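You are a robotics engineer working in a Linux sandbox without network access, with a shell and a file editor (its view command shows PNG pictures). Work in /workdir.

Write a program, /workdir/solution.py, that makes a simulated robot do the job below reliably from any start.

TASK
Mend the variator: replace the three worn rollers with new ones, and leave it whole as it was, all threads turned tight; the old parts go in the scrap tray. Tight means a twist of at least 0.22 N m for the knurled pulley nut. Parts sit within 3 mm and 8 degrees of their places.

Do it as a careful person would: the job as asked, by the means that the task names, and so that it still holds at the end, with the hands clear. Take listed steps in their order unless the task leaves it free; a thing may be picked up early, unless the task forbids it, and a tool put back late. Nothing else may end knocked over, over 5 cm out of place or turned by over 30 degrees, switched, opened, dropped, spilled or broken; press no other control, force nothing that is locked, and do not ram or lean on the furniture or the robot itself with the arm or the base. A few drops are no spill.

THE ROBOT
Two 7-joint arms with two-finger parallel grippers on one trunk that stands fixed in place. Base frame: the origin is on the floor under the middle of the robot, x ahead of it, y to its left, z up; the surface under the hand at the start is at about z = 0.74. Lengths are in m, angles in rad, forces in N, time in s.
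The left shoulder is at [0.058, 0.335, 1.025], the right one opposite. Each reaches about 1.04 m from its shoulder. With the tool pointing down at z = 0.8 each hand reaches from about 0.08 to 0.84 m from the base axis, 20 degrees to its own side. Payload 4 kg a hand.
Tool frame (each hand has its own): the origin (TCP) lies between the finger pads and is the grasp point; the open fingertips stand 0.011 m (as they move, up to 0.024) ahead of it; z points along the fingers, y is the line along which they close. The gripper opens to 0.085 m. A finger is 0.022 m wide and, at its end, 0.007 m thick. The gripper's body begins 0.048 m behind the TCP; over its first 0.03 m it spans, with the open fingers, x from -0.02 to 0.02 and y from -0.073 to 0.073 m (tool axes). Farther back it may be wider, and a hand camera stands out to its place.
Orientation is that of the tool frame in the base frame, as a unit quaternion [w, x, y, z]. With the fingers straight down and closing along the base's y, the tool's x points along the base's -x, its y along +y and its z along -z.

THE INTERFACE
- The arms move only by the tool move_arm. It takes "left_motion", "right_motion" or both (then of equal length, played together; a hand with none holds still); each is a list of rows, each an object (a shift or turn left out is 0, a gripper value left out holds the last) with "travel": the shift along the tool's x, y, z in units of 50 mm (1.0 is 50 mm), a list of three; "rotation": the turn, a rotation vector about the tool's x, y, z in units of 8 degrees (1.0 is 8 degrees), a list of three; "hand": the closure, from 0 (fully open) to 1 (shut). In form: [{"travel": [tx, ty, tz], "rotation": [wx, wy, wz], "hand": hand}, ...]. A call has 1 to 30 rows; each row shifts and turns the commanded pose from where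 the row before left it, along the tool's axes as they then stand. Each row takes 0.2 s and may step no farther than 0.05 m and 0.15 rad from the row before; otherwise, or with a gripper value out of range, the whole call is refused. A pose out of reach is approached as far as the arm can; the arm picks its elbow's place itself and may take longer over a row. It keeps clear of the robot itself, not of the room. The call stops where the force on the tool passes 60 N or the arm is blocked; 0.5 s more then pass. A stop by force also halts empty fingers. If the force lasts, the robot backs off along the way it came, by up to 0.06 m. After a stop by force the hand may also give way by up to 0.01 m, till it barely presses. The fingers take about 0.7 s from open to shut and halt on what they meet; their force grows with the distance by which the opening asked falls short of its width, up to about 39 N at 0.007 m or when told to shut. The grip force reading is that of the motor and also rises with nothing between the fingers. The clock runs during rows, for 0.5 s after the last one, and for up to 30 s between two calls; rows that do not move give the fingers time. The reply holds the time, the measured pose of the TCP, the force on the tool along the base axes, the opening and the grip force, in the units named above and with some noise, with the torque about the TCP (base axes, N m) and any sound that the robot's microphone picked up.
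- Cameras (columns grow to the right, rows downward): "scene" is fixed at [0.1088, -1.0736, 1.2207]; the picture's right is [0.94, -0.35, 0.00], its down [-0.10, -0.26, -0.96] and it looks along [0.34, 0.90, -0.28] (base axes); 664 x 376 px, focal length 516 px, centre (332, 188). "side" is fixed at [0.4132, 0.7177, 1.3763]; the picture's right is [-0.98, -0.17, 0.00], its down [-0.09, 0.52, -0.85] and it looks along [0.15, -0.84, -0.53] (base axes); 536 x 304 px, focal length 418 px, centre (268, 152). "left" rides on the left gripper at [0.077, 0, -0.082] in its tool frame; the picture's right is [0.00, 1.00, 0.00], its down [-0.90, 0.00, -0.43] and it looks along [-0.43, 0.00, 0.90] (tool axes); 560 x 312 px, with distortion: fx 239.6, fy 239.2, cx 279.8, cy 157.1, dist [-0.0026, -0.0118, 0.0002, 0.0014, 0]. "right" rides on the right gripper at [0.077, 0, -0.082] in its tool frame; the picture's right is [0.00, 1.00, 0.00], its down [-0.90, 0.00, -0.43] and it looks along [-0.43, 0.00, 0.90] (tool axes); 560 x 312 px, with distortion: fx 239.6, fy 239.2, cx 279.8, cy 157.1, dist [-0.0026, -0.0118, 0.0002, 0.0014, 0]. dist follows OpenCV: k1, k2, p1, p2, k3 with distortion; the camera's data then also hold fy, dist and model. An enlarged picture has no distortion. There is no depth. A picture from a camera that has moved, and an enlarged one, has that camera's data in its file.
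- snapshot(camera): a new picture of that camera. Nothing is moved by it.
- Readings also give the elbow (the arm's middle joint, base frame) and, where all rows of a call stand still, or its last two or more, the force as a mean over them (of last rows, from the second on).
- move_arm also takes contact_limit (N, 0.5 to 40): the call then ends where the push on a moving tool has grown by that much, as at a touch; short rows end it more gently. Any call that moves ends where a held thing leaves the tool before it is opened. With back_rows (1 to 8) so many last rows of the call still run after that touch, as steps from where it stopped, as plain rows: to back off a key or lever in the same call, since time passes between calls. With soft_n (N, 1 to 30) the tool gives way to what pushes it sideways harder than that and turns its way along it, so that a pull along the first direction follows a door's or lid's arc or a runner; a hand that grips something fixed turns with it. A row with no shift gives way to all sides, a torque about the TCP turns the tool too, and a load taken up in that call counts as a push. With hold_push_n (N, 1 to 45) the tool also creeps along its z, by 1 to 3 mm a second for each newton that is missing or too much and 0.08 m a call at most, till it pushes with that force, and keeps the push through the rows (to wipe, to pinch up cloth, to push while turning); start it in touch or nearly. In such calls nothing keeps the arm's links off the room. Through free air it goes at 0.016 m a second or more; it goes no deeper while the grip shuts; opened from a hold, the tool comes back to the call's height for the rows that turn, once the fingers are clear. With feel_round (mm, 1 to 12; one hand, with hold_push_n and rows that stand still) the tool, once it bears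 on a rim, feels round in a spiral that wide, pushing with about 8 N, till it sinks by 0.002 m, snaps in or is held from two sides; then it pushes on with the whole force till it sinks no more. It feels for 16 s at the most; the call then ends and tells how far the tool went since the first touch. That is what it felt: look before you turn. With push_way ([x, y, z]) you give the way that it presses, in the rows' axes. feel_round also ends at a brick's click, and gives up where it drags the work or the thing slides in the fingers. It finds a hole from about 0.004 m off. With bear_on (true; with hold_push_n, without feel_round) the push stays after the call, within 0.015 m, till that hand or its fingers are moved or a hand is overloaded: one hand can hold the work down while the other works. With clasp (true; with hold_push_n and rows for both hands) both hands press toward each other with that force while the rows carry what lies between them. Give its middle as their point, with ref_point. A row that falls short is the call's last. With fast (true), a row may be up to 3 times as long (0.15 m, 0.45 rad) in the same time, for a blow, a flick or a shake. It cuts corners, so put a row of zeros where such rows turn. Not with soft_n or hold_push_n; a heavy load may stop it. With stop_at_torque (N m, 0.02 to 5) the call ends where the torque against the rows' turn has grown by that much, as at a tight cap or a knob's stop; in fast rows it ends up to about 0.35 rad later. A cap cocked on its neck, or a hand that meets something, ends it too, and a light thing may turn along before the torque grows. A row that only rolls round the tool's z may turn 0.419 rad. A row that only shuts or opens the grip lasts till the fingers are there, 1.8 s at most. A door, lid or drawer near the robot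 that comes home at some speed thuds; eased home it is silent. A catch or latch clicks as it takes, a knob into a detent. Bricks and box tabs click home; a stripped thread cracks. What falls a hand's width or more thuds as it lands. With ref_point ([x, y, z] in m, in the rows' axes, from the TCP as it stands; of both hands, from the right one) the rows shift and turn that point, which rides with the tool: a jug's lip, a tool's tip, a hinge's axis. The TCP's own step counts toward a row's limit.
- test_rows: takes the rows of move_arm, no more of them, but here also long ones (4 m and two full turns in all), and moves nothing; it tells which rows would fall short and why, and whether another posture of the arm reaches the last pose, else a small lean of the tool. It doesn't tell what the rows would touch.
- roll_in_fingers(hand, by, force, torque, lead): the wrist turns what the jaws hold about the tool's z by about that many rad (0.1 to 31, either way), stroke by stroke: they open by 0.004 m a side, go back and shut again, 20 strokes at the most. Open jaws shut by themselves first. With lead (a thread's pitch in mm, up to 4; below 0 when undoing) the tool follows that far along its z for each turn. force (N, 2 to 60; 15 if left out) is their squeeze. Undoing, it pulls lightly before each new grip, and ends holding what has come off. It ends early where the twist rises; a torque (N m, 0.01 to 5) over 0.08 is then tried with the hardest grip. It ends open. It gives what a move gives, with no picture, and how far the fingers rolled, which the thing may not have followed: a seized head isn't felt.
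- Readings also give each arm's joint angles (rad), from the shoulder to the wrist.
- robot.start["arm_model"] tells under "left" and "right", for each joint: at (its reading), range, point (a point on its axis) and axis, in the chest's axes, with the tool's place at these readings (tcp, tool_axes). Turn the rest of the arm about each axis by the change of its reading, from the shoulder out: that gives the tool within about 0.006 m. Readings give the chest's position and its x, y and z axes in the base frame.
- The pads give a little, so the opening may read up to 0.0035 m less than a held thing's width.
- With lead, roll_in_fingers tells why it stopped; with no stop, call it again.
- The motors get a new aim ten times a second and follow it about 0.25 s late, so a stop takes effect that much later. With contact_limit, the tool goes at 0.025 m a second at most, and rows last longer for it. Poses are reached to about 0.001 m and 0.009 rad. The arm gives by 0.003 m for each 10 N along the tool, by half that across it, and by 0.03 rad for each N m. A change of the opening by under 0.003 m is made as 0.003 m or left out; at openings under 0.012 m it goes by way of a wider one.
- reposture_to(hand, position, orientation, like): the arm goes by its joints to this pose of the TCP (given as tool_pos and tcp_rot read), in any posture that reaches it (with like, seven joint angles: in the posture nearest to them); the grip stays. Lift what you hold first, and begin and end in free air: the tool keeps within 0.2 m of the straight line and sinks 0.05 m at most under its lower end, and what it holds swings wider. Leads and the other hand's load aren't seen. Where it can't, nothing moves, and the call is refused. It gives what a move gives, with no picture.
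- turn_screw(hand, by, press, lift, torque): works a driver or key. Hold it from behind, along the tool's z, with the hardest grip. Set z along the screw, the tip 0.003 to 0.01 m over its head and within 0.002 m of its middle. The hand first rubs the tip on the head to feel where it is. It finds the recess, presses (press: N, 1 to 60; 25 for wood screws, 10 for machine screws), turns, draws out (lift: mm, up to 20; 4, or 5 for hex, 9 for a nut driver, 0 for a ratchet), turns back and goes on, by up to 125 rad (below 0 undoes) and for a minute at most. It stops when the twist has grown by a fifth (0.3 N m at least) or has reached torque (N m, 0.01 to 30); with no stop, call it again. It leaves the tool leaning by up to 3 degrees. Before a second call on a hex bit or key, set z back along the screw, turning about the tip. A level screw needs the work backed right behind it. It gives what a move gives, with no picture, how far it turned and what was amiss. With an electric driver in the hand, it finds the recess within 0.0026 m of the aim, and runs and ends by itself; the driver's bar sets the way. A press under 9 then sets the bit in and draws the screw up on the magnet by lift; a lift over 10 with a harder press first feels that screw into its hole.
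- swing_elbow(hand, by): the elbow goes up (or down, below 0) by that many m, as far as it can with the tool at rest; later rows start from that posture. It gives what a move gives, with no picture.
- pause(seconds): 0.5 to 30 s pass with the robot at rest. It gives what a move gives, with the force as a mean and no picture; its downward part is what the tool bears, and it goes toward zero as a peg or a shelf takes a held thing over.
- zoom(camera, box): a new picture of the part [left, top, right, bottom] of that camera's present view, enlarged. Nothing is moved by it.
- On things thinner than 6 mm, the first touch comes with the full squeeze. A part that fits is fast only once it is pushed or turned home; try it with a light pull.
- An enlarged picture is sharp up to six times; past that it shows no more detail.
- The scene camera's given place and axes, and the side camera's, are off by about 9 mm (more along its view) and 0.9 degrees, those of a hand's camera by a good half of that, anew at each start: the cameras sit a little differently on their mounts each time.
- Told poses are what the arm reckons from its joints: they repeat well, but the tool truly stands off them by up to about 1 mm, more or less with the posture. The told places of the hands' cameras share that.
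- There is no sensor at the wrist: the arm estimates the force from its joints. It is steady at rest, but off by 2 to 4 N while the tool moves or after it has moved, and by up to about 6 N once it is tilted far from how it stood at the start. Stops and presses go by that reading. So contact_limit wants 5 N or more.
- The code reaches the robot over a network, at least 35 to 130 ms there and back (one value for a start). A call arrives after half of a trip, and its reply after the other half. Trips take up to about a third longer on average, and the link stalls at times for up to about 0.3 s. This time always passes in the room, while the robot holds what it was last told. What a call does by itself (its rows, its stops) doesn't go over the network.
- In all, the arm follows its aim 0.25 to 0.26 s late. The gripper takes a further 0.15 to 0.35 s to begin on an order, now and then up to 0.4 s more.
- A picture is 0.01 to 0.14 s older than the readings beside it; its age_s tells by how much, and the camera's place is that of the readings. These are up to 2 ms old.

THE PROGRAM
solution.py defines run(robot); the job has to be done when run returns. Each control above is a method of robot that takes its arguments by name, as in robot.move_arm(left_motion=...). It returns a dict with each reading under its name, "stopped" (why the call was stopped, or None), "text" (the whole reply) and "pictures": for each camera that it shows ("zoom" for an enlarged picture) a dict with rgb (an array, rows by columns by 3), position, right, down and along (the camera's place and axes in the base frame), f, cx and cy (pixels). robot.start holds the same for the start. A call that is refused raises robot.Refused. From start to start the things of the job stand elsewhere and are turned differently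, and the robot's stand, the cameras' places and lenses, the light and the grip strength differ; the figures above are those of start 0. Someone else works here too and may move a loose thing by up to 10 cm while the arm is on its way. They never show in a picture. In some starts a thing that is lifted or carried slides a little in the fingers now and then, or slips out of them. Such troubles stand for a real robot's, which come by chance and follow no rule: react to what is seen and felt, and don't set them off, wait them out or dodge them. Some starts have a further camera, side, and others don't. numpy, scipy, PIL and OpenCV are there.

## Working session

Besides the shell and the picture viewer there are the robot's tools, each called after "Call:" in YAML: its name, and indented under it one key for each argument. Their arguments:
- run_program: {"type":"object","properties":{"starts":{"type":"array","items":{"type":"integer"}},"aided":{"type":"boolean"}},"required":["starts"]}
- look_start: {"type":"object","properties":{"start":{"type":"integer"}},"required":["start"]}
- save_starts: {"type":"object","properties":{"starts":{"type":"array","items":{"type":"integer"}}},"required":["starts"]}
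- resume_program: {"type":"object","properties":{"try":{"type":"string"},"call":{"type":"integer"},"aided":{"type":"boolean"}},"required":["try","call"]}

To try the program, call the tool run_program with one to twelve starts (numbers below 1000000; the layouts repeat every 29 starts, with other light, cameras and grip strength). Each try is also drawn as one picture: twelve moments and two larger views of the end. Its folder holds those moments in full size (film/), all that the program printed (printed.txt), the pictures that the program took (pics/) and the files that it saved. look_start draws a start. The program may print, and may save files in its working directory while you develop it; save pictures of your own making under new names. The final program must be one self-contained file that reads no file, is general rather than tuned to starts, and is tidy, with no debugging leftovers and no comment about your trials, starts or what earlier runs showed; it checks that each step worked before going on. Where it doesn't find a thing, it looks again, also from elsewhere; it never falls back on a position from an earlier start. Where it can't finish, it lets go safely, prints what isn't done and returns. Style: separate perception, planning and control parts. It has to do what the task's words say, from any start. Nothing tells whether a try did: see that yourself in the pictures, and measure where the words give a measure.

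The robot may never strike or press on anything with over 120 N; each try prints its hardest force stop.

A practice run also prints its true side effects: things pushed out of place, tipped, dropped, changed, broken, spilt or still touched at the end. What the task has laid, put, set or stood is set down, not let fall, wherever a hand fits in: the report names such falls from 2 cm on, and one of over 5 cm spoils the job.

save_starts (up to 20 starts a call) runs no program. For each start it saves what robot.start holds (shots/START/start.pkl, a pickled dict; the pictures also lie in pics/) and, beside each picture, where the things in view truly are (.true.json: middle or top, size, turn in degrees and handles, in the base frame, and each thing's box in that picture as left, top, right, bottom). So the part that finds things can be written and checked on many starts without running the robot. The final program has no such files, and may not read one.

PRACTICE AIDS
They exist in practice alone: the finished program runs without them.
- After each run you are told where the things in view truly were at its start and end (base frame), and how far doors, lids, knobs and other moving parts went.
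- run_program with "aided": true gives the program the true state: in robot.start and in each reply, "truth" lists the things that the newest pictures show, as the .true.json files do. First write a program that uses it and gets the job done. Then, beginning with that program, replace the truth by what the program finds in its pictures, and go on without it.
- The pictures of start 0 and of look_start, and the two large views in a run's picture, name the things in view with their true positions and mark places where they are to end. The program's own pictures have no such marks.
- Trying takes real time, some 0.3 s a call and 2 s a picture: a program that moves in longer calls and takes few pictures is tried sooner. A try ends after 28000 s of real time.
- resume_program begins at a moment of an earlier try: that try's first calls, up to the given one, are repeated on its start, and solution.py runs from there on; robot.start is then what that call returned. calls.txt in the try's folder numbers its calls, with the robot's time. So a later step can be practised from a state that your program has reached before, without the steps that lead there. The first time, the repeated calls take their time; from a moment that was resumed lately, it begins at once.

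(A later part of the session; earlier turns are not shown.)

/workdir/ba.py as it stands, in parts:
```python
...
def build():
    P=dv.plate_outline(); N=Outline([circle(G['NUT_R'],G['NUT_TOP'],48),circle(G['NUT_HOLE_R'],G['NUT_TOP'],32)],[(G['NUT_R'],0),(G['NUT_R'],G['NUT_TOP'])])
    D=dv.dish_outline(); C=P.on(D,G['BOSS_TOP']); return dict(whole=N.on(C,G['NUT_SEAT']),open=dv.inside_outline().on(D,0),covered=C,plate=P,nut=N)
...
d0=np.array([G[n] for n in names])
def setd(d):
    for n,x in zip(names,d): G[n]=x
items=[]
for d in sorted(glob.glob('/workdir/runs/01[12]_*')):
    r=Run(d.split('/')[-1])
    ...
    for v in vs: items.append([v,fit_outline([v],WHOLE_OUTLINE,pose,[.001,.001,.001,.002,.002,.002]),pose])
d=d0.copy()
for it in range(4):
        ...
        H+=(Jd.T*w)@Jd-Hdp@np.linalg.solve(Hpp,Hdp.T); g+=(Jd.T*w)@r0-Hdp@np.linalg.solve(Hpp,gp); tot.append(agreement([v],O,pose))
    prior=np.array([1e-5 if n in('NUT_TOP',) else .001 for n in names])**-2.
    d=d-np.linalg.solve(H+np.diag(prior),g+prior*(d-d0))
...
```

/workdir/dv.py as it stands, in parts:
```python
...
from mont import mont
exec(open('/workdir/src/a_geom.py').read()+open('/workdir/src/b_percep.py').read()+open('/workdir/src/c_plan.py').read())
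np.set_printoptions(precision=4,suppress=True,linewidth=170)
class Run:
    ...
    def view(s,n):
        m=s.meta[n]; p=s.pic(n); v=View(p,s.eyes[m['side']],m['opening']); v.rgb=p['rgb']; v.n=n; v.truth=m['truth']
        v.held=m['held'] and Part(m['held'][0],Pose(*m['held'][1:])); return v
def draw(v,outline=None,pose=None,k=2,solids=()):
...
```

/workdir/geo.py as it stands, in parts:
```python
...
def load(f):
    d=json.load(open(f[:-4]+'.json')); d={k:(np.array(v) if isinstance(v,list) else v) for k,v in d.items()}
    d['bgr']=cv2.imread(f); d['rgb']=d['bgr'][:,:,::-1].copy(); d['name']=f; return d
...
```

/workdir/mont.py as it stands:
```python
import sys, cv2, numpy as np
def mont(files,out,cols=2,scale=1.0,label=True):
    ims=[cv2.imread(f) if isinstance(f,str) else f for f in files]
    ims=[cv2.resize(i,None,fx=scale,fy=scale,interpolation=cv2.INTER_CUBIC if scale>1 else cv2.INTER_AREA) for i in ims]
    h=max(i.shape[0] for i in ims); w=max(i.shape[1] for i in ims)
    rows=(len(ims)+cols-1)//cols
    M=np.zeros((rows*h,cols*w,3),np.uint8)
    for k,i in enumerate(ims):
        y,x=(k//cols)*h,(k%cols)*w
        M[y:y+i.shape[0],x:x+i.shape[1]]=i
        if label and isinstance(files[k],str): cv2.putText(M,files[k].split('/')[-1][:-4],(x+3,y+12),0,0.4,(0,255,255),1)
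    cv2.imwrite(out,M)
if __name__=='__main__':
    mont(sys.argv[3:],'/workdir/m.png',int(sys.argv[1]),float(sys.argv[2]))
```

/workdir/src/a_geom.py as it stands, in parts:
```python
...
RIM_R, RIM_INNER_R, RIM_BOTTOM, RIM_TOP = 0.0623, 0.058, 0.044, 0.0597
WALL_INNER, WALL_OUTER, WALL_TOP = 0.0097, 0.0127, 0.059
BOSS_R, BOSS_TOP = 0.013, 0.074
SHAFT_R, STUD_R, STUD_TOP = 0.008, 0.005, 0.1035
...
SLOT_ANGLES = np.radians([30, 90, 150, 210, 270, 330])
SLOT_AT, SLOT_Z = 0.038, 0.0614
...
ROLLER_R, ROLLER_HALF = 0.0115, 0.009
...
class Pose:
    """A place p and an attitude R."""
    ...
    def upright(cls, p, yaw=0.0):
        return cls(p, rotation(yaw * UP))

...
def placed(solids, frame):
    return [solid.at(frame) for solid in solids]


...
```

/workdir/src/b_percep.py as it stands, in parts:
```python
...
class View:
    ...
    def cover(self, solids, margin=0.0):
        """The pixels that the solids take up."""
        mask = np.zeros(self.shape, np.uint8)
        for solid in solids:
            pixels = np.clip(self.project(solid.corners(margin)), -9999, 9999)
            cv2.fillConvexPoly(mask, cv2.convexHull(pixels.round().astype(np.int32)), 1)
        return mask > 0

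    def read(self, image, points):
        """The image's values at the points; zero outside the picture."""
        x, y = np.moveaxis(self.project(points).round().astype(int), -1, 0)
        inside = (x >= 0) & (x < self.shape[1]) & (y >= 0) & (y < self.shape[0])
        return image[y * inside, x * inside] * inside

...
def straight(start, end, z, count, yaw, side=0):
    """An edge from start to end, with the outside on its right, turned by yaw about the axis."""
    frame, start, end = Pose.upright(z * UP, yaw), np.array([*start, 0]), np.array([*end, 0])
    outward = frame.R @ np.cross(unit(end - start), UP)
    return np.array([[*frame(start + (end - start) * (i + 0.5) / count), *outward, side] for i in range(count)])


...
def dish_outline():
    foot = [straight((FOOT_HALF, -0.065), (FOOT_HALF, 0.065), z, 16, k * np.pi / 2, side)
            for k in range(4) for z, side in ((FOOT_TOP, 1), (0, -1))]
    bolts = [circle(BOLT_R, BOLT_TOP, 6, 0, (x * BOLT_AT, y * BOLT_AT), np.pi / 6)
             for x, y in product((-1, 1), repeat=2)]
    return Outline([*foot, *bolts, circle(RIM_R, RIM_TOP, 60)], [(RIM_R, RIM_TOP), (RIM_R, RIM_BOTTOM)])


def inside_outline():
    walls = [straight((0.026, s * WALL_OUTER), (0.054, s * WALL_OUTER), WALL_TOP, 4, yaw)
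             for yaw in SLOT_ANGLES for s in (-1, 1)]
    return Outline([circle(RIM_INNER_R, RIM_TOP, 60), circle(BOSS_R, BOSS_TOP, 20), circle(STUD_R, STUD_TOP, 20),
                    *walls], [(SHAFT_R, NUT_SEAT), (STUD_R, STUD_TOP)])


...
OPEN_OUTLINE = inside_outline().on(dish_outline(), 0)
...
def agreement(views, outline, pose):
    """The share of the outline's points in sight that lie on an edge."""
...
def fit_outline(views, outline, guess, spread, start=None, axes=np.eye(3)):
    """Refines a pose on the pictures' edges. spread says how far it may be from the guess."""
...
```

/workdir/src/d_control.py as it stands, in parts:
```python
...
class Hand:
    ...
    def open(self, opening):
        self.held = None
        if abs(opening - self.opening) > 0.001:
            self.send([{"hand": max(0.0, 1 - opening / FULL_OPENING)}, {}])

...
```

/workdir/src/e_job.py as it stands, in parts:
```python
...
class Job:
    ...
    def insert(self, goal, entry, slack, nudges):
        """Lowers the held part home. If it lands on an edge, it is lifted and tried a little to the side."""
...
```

View /workdir/m.png

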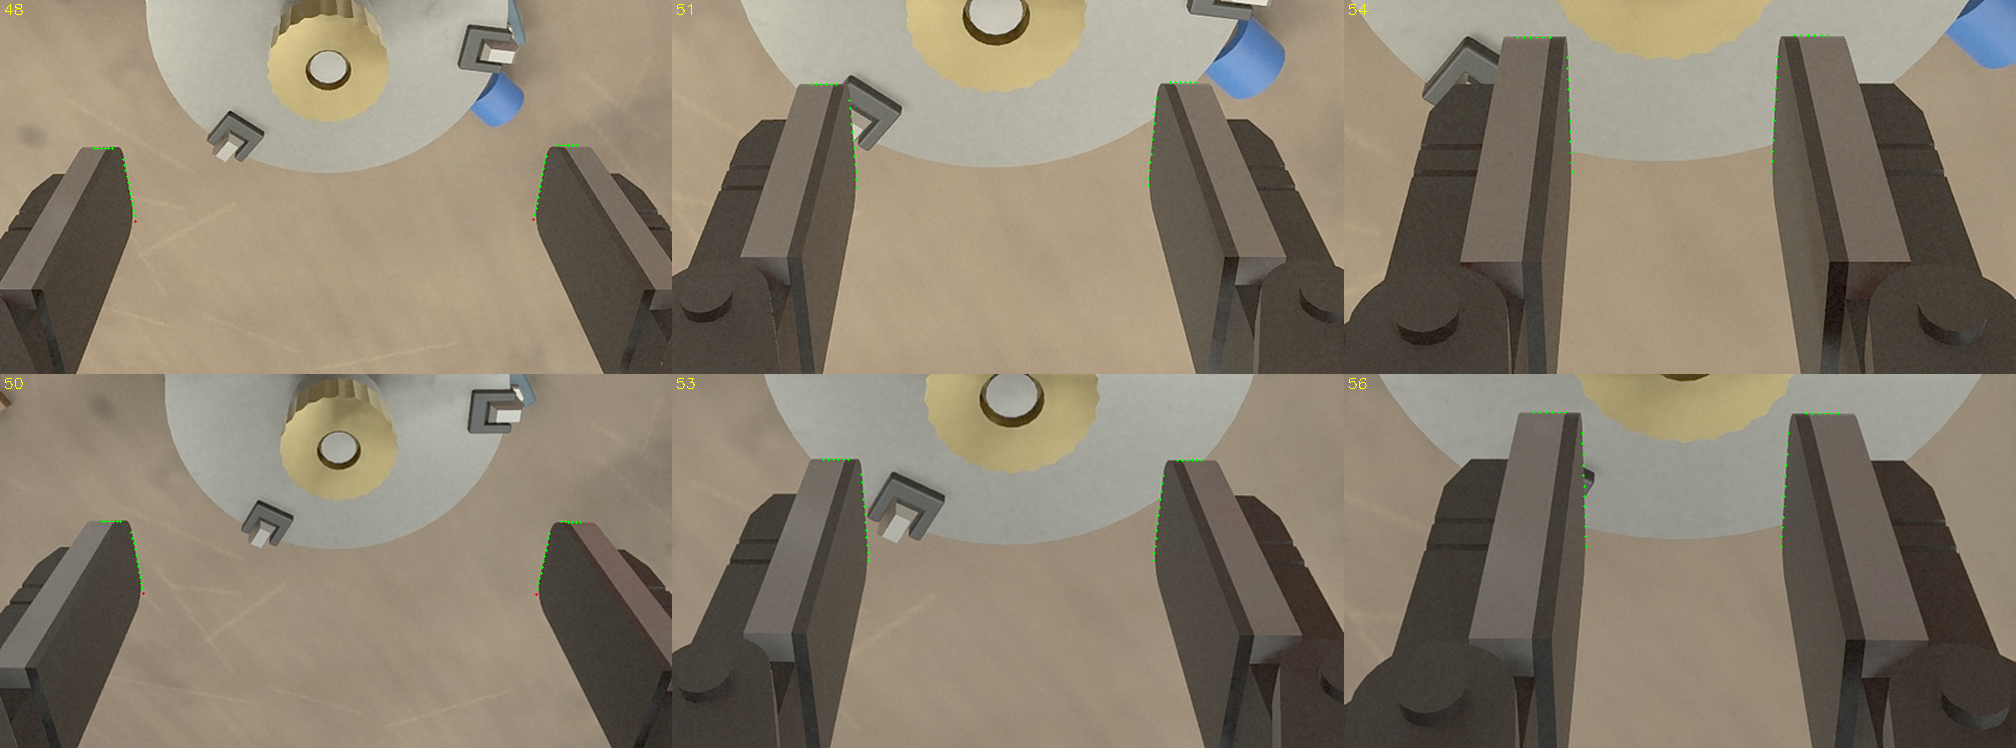

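```bash
cd /workdir && cut -c1-260 runs/012_start14/log.txt | head -16; python3 - <<'E'
import pickle,numpy as np
np.set_printoptions(precision=3,suppress=True,linewidth=170)
s=pickle.load(open('/workdir/shots/14/start.pkl','rb'))
m=s['arm_model']['left']
for k,v in m.items(): print(k,np.array(v))
print(s['left_elbow'],s['left_joint angles'],s['left_tool_pos'])
E
grep -h "travel" runs/012_*/log.txt | grep -o "tw[0-9.]*/[0-9.]*" | tr -d 'tw' | awk -F/ '{d=$1-$2; if(d<0)d=-d; b=int(d*10); h[b]++} END{for(i=0;i<12;i++) printf "%d:%d ", i,h[i]; print ""}'
```

```text
   0.0 #0   find_variator 
   0.0 #1    spot_variator V1 -> [P(0.6606,0.0989,0.7400|y0.0), 0.4067]  (0.1s)
   0.0 #2    spot_variator V2 -> [P(0.6637,0.1143,0.7400|y0.0), 0.4756]  (0.1s)
   0.0 #2    rest right
   3.6 #3     travel right P(0.4618,-0.4751,1.0249|y92.0) at P(0.4616,-0.4754,1.0254|y91.9 zaxis[-0.003 -0.    -1.   ]) tw5.14/5.08 o0.0852 F[0.7, 2.0, -0.6] (0.0s)
   3.6 #3    calibrate left
   6.2 #4     travel left P(0.5955,0.1373,1.0095|y-135.0 zaxis[ 0.323 -0.114 -0.939]) at P(0.5952,0.1378,1.0100|y-135.2 zaxis[ 0.322 -0.116 -0.94 ]) tw1.79/1.10 o0.0852 F[-0.3, 0.3, 1.5] (0.0s)
   6.2 #5     sight_variator V5 P(0.6637,0.1143,0.7400|y0.0) -> P(0.6682,0.1069,0.7392|y-0.3 zaxis[-0.01   0.001  1.   ]) agree 0.76 (0.2s)
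  10.3 #6     travel left P(0.5975,0.1376,1.0101|y-19.5 zaxis[ 0.323 -0.114 -0.939]) at P(0.5971,0.1379,1.0104|y-19.3 zaxis[ 0.328 -0.116 -0.938]) tw3.57/3.15 o0.0852 F[-0.3, 0.3, -0.3] (0.0s)
  10.3 #7     sight_variator V7 P(0.6682,0.1069,0.7400|y-0.3) -> P(0.6621,0.1156,0.7371|y-0.1 zaxis[-0.    -0.005  1.   ]) agree 0.85 (0.2s)
  14.6 #8        >> move_arm ['left hand out of reach, approached as far as the arm can: row 17 (row 17: joint 1 at its end (1 is at the shoulder); short by 0.008 m and 0.105 rad)']
  14.6 #8      !! TROUBLE travel the left arm did not get there (out of reach)
  14.6 #8   CRASH Traceback (most recent call last):
  File "solution.py", line 1759, in run
    (EXPERIMENT or _run)(_Spy(robot))
    ~~~~~~~~~~~~~~~~~~~~^^^^^^^^^^^^^
at [ 2.29  -0.67   1.173  1.577  0.629  1.809  2.1  ]
range [[-3.054  3.054]
 [-2.199  2.199]
 [-3.054  3.054]
 [ 0.035  2.531]
 [-3.054  3.054]
 [-2.042  2.042]
 [-3.054  3.054]]
point [[ 0.06   0.33  -0.128]
 [ 0.064  0.327  0.   ]
 [ 0.155  0.42   0.165]
 [ 0.236  0.517  0.334]
 [ 0.334  0.34   0.386]
 [ 0.385  0.252  0.411]
 [ 0.385  0.251  0.244]]
axis [[ 0.     0.    -1.   ]
 [ 0.752 -0.659  0.   ]
 [ 0.409  0.467  0.784]
 [ 0.768  0.288 -0.572]
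 [ 0.491 -0.838  0.236]
 [ 0.863  0.505 -0.001]
 [-0.001 -0.    -1.   ]]
slides [False False False False False False False]
tcp [0.385 0.251 0.102]
tool_axes [[-1.    -0.001  0.001]
 [-0.001  1.    -0.   ]
 [-0.001 -0.    -1.   ]]
[0.2359, 0.5171, 1.3579] [2.29, -0.67, 1.173, 1.576, 0.628, 1.81, 2.1] [0.3851, 0.2511, 1.1266]
0:92 1:66 2:33 3:9 4:5 5:1 6:1 7:1 8:0 9:0 10:0 11:0 
```

```bash
cd /workdir && cat > /tmp/a.py <<'E'
import sys,time; sys.path.insert(0,'/workdir')
from dv import *
r=Run('011_start11')
ims=[]
for n in (80,82):
    v=r.view(n)
    ims.append(draw(v,OPEN_OUTLINE,r.variator,k=1.8))
    print(agreement([v],OPEN_OUTLINE,r.variator))
    for angle in SLOT_ANGLES:
        back = [[SLOT_AT + ROLLER_R * np.sin(a), y, SLOT_Z + ROLLER_R * np.cos(a)] for a in np.linspace(-0.7, 0.7, 7) for y in np.linspace(-0.005, 0.005, 5)]
        pts=(r.variator @ Pose.upright([0, 0, 0], angle))(back)
        print(round(np.degrees(angle)),[np.percentile(v.read(x,pts),[10,50,90]).round(2) for x in (v.red,v.blue,v.light)])
for n in (102,115):
    v=r.view(n); ims.append(draw(v,k=1.8))
mont(ims,'m.png',2)
E
python3 /tmp/a.py
```

```text
0.578125
30 [array([-0.15, -0.11, -0.1 ]), array([0.11, 0.12, 0.18]), array([-0.62, -0.56, -0.33])]
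90 [array([0.  , 0.01, 0.03]), array([-1.51, -1.42, -1.32]), array([0.24, 0.37, 0.43])]
150 [array([-0.15, -0.12, -0.08]), array([0.09, 0.13, 0.17]), array([-0.77, -0.41, -0.3 ])]
210 [array([-0.01, -0.  ,  0.04]), array([-1.46, -1.35, -0.94]), array([0.19, 0.46, 0.53])]
270 [array([-0.13, -0.1 , -0.06]), array([0.1 , 0.12, 0.14]), array([-0.71, -0.51, -0.3 ])]
330 [array([-0.07, -0.02,  0.  ]), array([-1.4 , -0.78, -0.09]), array([0.23, 0.45, 0.54])]
0.6519337016574586
30 [array([-0.16, -0.13, -0.11]), array([0.1 , 0.13, 0.19]), array([-0.56, -0.37, -0.22])]
90 [array([0.01, 0.01, 0.02]), array([-1.6 , -1.52, -1.47]), array([0.34, 0.4 , 0.44])]
150 [array([-0.15, -0.11, -0.1 ]), array([0.09, 0.12, 0.16]), array([-0.7 , -0.55, -0.37])]
210 [array([-0.02, -0.  ,  0.01]), array([-1.5 , -1.08, -0.7 ]), array([0.28, 0.51, 0.61])]
270 [array([-0.11, -0.09, -0.07]), array([0.1 , 0.11, 0.12]), array([-0.68, -0.55, -0.5 ])]
330 [array([-0.05, -0.01,  0.  ]), array([-1.43, -1.01, -0.35]), array([0.45, 0.52, 0.58])]
```

View /workdir/m.png

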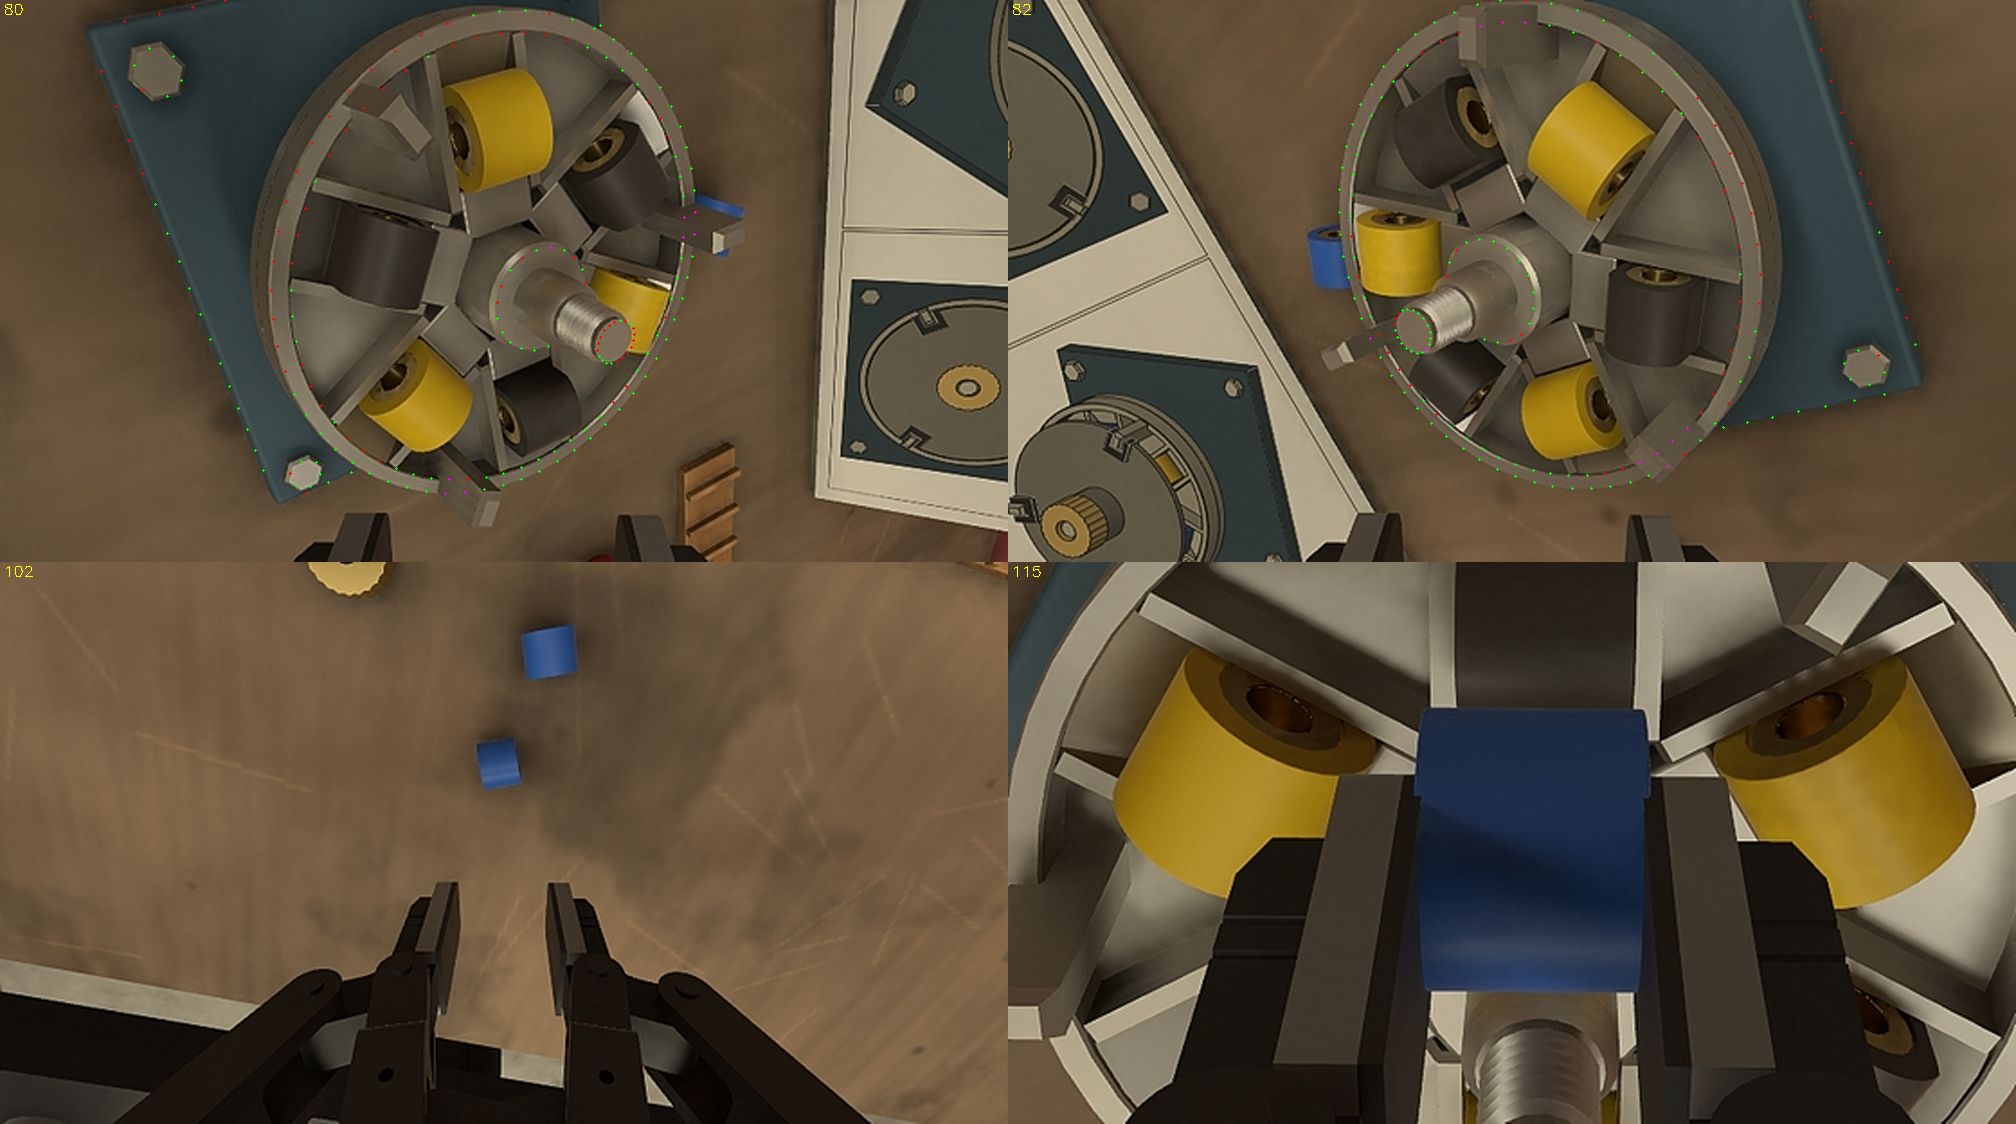

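```bash
cd /workdir && python3 - <<'E'
import pickle,numpy as np
np.set_printoptions(precision=2,suppress=True,linewidth=170)
for i in range(29):
    s=pickle.load(open(f'/workdir/shots/{i}/start.pkl','rb'))
    print(i,np.array(s['left_joint angles']),np.array(s['left_tool_pos']),'|',np.array(s['right_joint angles']),np.array(s['right_tool_pos']))
m=s['arm_model']['right']
for k in ('at','axis'): print(k,np.array(m[k]).tolist())
E
grep -h "arrive\|touch\|spin\| grip" runs/011_start11/printed.txt | cut -c1-250 | sed 's/zaxis\[[^]]*\]//g' | head -40
```

```text
0 [-0.33  0.47 -0.86  1.47  0.36  1.37  2.58] [0.49 0.23 1.03] | [-0.32  0.52 -0.98  1.35  0.42  1.49  2.51] [ 0.5  -0.21  1.06]
1 [-0.37  0.34 -0.73  1.48  0.23  1.41  2.77] [0.47 0.27 1.06] | [ 0.33  0.36 -0.31  1.28  0.11  1.52  2.51] [ 0.45 -0.1   1.09]
2 [-0.58  0.46 -1.13  1.43  0.41  1.51  2.6 ] [0.47 0.27 1.08] | [ 0.21  0.35 -0.44  1.35  0.15  1.47  2.49] [ 0.45 -0.11  1.08]
3 [-0.91  0.58 -1.55  1.57  0.58  1.56  2.5 ] [0.44 0.32 1.07] | [ 0.34  0.38 -0.33  1.32  0.12  1.46  2.48] [ 0.45 -0.09  1.07]
4 [ 0.04  0.21 -0.44  1.5   0.09  1.45  2.67] [0.42 0.18 1.09] | [-0.22  0.47 -0.79  1.38  0.33  1.43  2.58] [ 0.5  -0.21  1.05]
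5 [-0.11  0.35 -0.42  1.54  0.14  1.29  2.81] [0.48 0.25 1.02] | [ 0.29  0.38 -0.4   1.26  0.14  1.52  2.47] [ 0.45 -0.09  1.09]
6 [-0.01  0.27 -0.6   1.31  0.15  1.6   2.57] [0.43 0.16 1.13] | [-0.21  0.48 -0.79  1.37  0.33  1.43  2.58] [ 0.5  -0.2   1.05]
7 [-0.39  0.41 -0.87  1.43  0.31  1.45  2.67] [0.48 0.25 1.07] | [ 0.11  0.35 -0.57  1.31  0.18  1.53  2.48] [ 0.44 -0.12  1.1 ]
8 [ 0.05  0.1  -0.26  1.52  0.03  1.53  2.83] [0.4  0.23 1.12] | [-0.02  0.56 -0.7   1.28  0.35  1.42  2.49] [ 0.52 -0.15  1.03]
9 [-0.03  0.27 -0.56  1.55  0.14  1.36  2.59] [0.43 0.17 1.06] | [-0.5   0.3  -1.13  1.5   0.27  1.5   2.51] [ 0.41 -0.2   1.1 ]
10 [-0.16  0.35 -0.85  1.48  0.27  1.43  2.44] [0.43 0.16 1.07] | [ 0.06  0.3  -0.56  1.32  0.15  1.57  2.54] [ 0.44 -0.15  1.12]
11 [-0.03  0.24 -0.56  1.39  0.13  1.55  2.62] [0.42 0.18 1.12] | [-0.03  0.28 -0.63  1.31  0.16  1.6   2.56] [ 0.43 -0.16  1.13]
12 [ 0.15  0.28 -0.41  1.45  0.11  1.44  2.58] [0.43 0.15 1.08] | [-0.58  0.36 -1.31  1.46  0.35  1.58  2.44] [ 0.41 -0.21  1.12]
13 [-0.16  0.26 -0.39  1.42  0.1   1.48  2.91] [0.47 0.28 1.09] | [ 0.04  0.37 -0.65  1.44  0.22  1.4   2.44] [ 0.44 -0.13  1.06]
14 [ 2.29 -0.67  1.17  1.58  0.63  1.81  2.1 ] [0.39 0.25 1.13] | [ 0.33  0.37 -0.33  1.32  0.12  1.46  2.5 ] [ 0.45 -0.09  1.08]
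15 [-0.04  0.27 -0.6   1.48  0.15  1.44  2.57] [0.43 0.17 1.08] | [ 0.05  0.38 -0.65  1.44  0.23  1.4   2.44] [ 0.44 -0.12  1.06]
16 [-0.09  0.32 -0.39  1.42  0.12  1.43  2.84] [0.48 0.25 1.07] | [-0.08  0.34 -0.75  1.46  0.23  1.43  2.47] [ 0.44 -0.15  1.07]
17 [-0.18  0.24 -0.73  1.38  0.16  1.59  2.61] [0.42 0.19 1.13] | [ 0.32  0.37 -0.34  1.34  0.12  1.45  2.49] [ 0.45 -0.09  1.07]
18 [ 0.02  0.15 -0.35  1.55  0.05  1.46  2.76] [0.41 0.21 1.1 ] | [-0.14  0.55 -0.82  1.31  0.39  1.44  2.49] [ 0.52 -0.17  1.04]
19 [ 0.05  0.1  -0.26  1.51  0.03  1.54  2.83] [0.4  0.23 1.12] | [-0.04  0.34 -0.7   1.47  0.22  1.42  2.48] [ 0.44 -0.15  1.07]
20 [-0.33  0.51 -0.97  1.36  0.42  1.48  2.52] [0.5  0.21 1.06] | [-0.14  0.3  -0.8   1.35  0.21  1.58  2.51] [ 0.43 -0.16  1.12]
21 [-0.13  0.07 -0.4   1.53  0.03  1.55  2.87] [0.39 0.25 1.13] | [ 0.08  0.31 -0.56  1.36  0.16  1.52  2.52] [ 0.44 -0.14  1.1 ]
22 [-0.09  0.22 -0.59  1.43  0.12  1.53  2.64] [0.42 0.19 1.11] | [ 0.01  0.35 -0.68  1.41  0.22  1.45  2.46] [ 0.44 -0.13  1.08]
23 [ 0.02  0.33 -0.61  1.52  0.19  1.35  2.5 ] [0.44 0.14 1.05] | [-0.15  0.32 -0.79  1.51  0.22  1.41  2.5 ] [ 0.43 -0.17  1.07]
24 [ 0.1   0.25 -0.44  1.37  0.11  1.55  2.61] [0.43 0.16 1.12] | [-0.61  0.35 -1.29  1.5   0.33  1.54  2.46] [ 0.41 -0.21  1.11]
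25 [-0.36  0.23 -0.54  1.47  0.12  1.47  2.96] [0.45 0.3  1.1 ] | [ 0.05  0.32 -0.6   1.34  0.18  1.54  2.51] [ 0.44 -0.14  1.11]
26 [-0.14  0.22 -0.66  1.39  0.14  1.58  2.63] [0.42 0.19 1.13] | [ 0.21  0.35 -0.43  1.36  0.14  1.47  2.5 ] [ 0.45 -0.11  1.08]
27 [-0.82  0.43 -1.3   1.5   0.41  1.52  2.67] [0.44 0.31 1.09] | [ 0.24  0.4  -0.47  1.37  0.18  1.42  2.44] [ 0.45 -0.09  1.06]
28 [-0.27  0.4  -0.69  1.52  0.26  1.31  2.7 ] [0.48 0.24 1.02] | [-0.08  0.33 -0.73  1.46  0.21  1.44  2.49] [ 0.43 -0.15  1.08]
at [-0.07662, 0.32481, -0.72571, 1.45491, 0.21485, 1.44234, 2.49163]
axis [[0.0, 0.0, 1.0], [0.0766, 0.9971, 0.0], [-0.3182, 0.0244, -0.9477], [-0.5699, 0.794, 0.2118], [-0.7894, -0.6005, 0.1274], [-0.6055, 0.7959, 0.0003], [-0.0003, -0.0006, 1.0]]
   44.8 #29     spin_nut nut:P(0.7090,0.1113,0.8328|y0.4 ) -18 1.0000
   48.8 #31       arrive left P(0.7090,0.1113,0.8590|y-19.1 ) -> None err_mm [-0.2 -0.1 -0.4] (0.0s)
  127.7 #32       spin left -18 1.0000 ->  at P(0.7104,0.1094,0.8627|y150.3 ) tw5.94/6.11 o0.0481 F[-0.8, -0.1, -0.4] (0.0s)
  127.7 #32     spin_nut ->  
  135.4 #36     spin_nut nut:P(0.7090,0.1113,0.8357|y0.4 ) -18 1.0000
  140.9 #39       arrive left P(0.7090,0.1113,0.8620|y-18.8 ) -> None err_mm [ 0.   0.1 -0.6] (0.0s)
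  203.4 #40       spin left -18 1.0000 ->  at P(0.7099,0.1101,0.8656|y151.3 ) tw5.96/6.11 o0.0503 F[-0.8, 0.5, -0.2] (0.0s)
  203.4 #40     spin_nut ->  
  211.8 #44     spin_nut nut:P(0.7090,0.1113,0.8383|y0.4 ) -18 1.0000
  219.0 #48       arrive left P(0.7090,0.1113,0.8646|y-19.1 ) -> None err_mm [-0.2  0.1  0.1] (0.0s)
  279.1 #49       spin left -18 1.0000 -> it has come off its thread and is still held at P(0.7095,0.1106,0.8715|y150.3 ) tw5.95/6.10 o0.0340 F[-1.2, -0.1, -1.6] (0.0s)
  279.1 #49     spin_nut -> it has come off its thread and is still held 
  295.3 #60         touch left P(0.5644,0.1136,0.7615|y-21.0 ) -> True at P(0.5646,0.1133,0.7675|y-21.0 ) tw3.35/3.18 o0.0340 F[0.2, 0.2, 0.1] (0.0s)
  306.8 #67     arrive left P(0.7090,0.1113,0.8595|y-19.0 ) -> None err_mm [ 0.  -0.  -0.1] (0.0s)
  308.5 #68     touch left P(0.7090,0.1113,0.8435|y-19.0 ) 0.0030 -> False at P(0.7089,0.1111,0.8430|y-18.8 ) tw3.21/3.15 o0.0431 F[-0.4, -0.8, 0.2] (0.0s)
  310.2 #69     grip left plate:P(0.7090,0.1113,0.8150|y0.4 ) 0.0314 -> None at P(0.7088,0.1106,0.8430|y-19.0 ) tw3.20/3.14 o0.0300 F[-0.3, -2.4, 0.1] (0.0s)
  313.2 #70     touch left P(0.7088,0.1106,0.8880|y-19.0 ) 0.0040 -> False at P(0.7092,0.1119,0.8880|y-18.8 ) tw3.20/3.14 o0.0296 F[-0.8, -0.3, -3.6] (0.0s)
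  322.2 #76         touch left P(0.6592,0.3053,0.7648|y-3.2 ) -> False at P(0.6613,0.3054,0.7696|y-3.3 ) tw3.24/3.13 o0.0296 F[-0.1, -0.4, 1.4] (0.0s)
  345.5 #87     arrive left P(0.6779,0.1296,0.8497|y-29.6 ) -> None err_mm [-0.  -0.2 -0.4] (0.0s)
  349.6 #89     touch left P(0.6779,0.1296,0.8257|y-29.6 ) 0.0020 -> False at P(0.6780,0.1277,0.8279|y-29.7 ) tw3.14/2.95 o0.0232 F[0.9, -2.8, 1.4] (0.0s)
  351.3 #90     grip left worn roller:P(0.6762,0.1306,0.8024|y-119.6 ) 0.0180 -> None at P(0.6777,0.1288,0.8271|y-29.7 ) tw3.14/2.95 o0.0181 F[-0.7, 0.0, 1.2] (0.0s)
  363.7 #97       touch left P(0.7034,-0.1064,0.7766|y-0.1 ) -> False at P(0.7029,-0.1067,0.7796|y0.2 ) tw4.04/3.98 o0.0181 F[-1.0, 1.3, 4.5] (0.0s)
  379.8 #109      arrive left P(0.4918,0.0339,0.8018|y25.4 ) 0.0006 -> None err_mm [-0.3  0.2  0.4] (0.0s)
  382.1 #110      touch left P(0.4918,0.0339,0.7758|y25.4 ) 0.0030 -> False at P(0.4915,0.0338,0.7762|y25.7 ) tw4.35/4.20 o0.0296 F[-0.8, -0.4, -0.2] (0.0s)
  384.0 #111      grip left new roller:P(0.4936,0.0347,0.7525|y115.4 ) 0.0180 -> None at P(0.4916,0.0337,0.7760|y25.7 ) tw4.35/4.20 o0.0181 F[-0.7, -0.4, 0.1] (0.0s)
  392.4 #116        !! TROUBLE arrive the left arm did not get there (out of reach)
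    hand.arrive(aim.shifted(entry * UP))
  File "solution.py", line 1184, in arrive
```

```bash
cd /workdir && python3 - <<'E'
p='src/b_percep.py'; s=open(p).read()
s=s.replace("[(RIM_R, RIM_TOP), (RIM_R, RIM_BOTTOM)])","[(RIM_R, RIM_TOP - 0.002), (RIM_R, RIM_BOTTOM)])")
s=s.replace("""    walls = [straight((0.026, s * WALL_OUTER), (0.054, s * WALL_OUTER), WALL_TOP, 4, yaw)
             for yaw in SLOT_ANGLES for s in (-1, 1)]""","""    walls = [straight((start, s * y), (0.055, s * y), WALL_TOP, 5, yaw)
             for yaw in SLOT_ANGLES for s in (-1, 1) for start, y in ((0.026, WALL_OUTER), (0.04, WALL_INNER))]""")
open(p,'w').write(s)
s=open('ba.py').read()
a=s.index("names='"); b=s.index("d0=")
s=s[:a]+"names='RIM_R RIM_TOP RIM_INNER_R WALL_INNER WALL_OUTER WALL_TOP BOSS_R BOSS_TOP STUD_R STUD_TOP'.split()\n"+s[b:]
a=s.index("for d in sorted(glob"); b=s.index("d=d0.copy()")
s=s[:a]+'''r=Run('011_start11')
for n in r.meta:
    v=r.view(n)
    if n in (80,82) or 83<n<88 or 112<n<116:
        if v.held: v.hand|=v.cover(placed(v.held.solids,v.tool),.004)
        p=fit_outline([v],OPEN_OUTLINE,r.variator,[.001,.001,.001,.002,.002,.002]); items.append([v,p,r.variator]); print(n,agreement([v],OPEN_OUTLINE,p),(p.p-r.variator.p)*1000)
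'''+s[b:].replace("'whole'","'open'").replace("n in('NUT_TOP',)","n in('RIM_TOP',)")+'''
setd(d); O=build()['open']
mont([draw(v,O,p,k=1.8) for v,p,_ in items[:4]],'m.png',2)
'''
open('ba3.py','w').write(s)
E
python3 ba3.py
```

```text
80 0.7623762376237624 [-0.5688  0.4352  0.3407]
82 0.7466216216216216 [-0.5257 -0.0139  0.229 ]
85 0.8333333333333334 [0.63   0.3815 0.8618]
114 0.7142857142857143 [ 0.3021 -0.7306  0.6815]
115 0.6764705882352942 [ 0.4609 -0.5368  1.1035]
0 0.736258492567601
1 0.7812427948543508
2 0.786893036004592
3 0.787868186055829
RIM_R 62.3 62.32 0.04
RIM_TOP 59.7 59.7 0.01
RIM_INNER_R 58.0 58.33 0.03
WALL_INNER 9.7 9.74 0.03
WALL_OUTER 12.7 12.68 0.03
WALL_TOP 59.0 59.18 0.08
BOSS_R 13.0 13.07 0.05
BOSS_TOP 74.0 74.08 0.15
STUD_R 5.0 4.98 0.03
STUD_TOP 103.5 103.31 0.1
```

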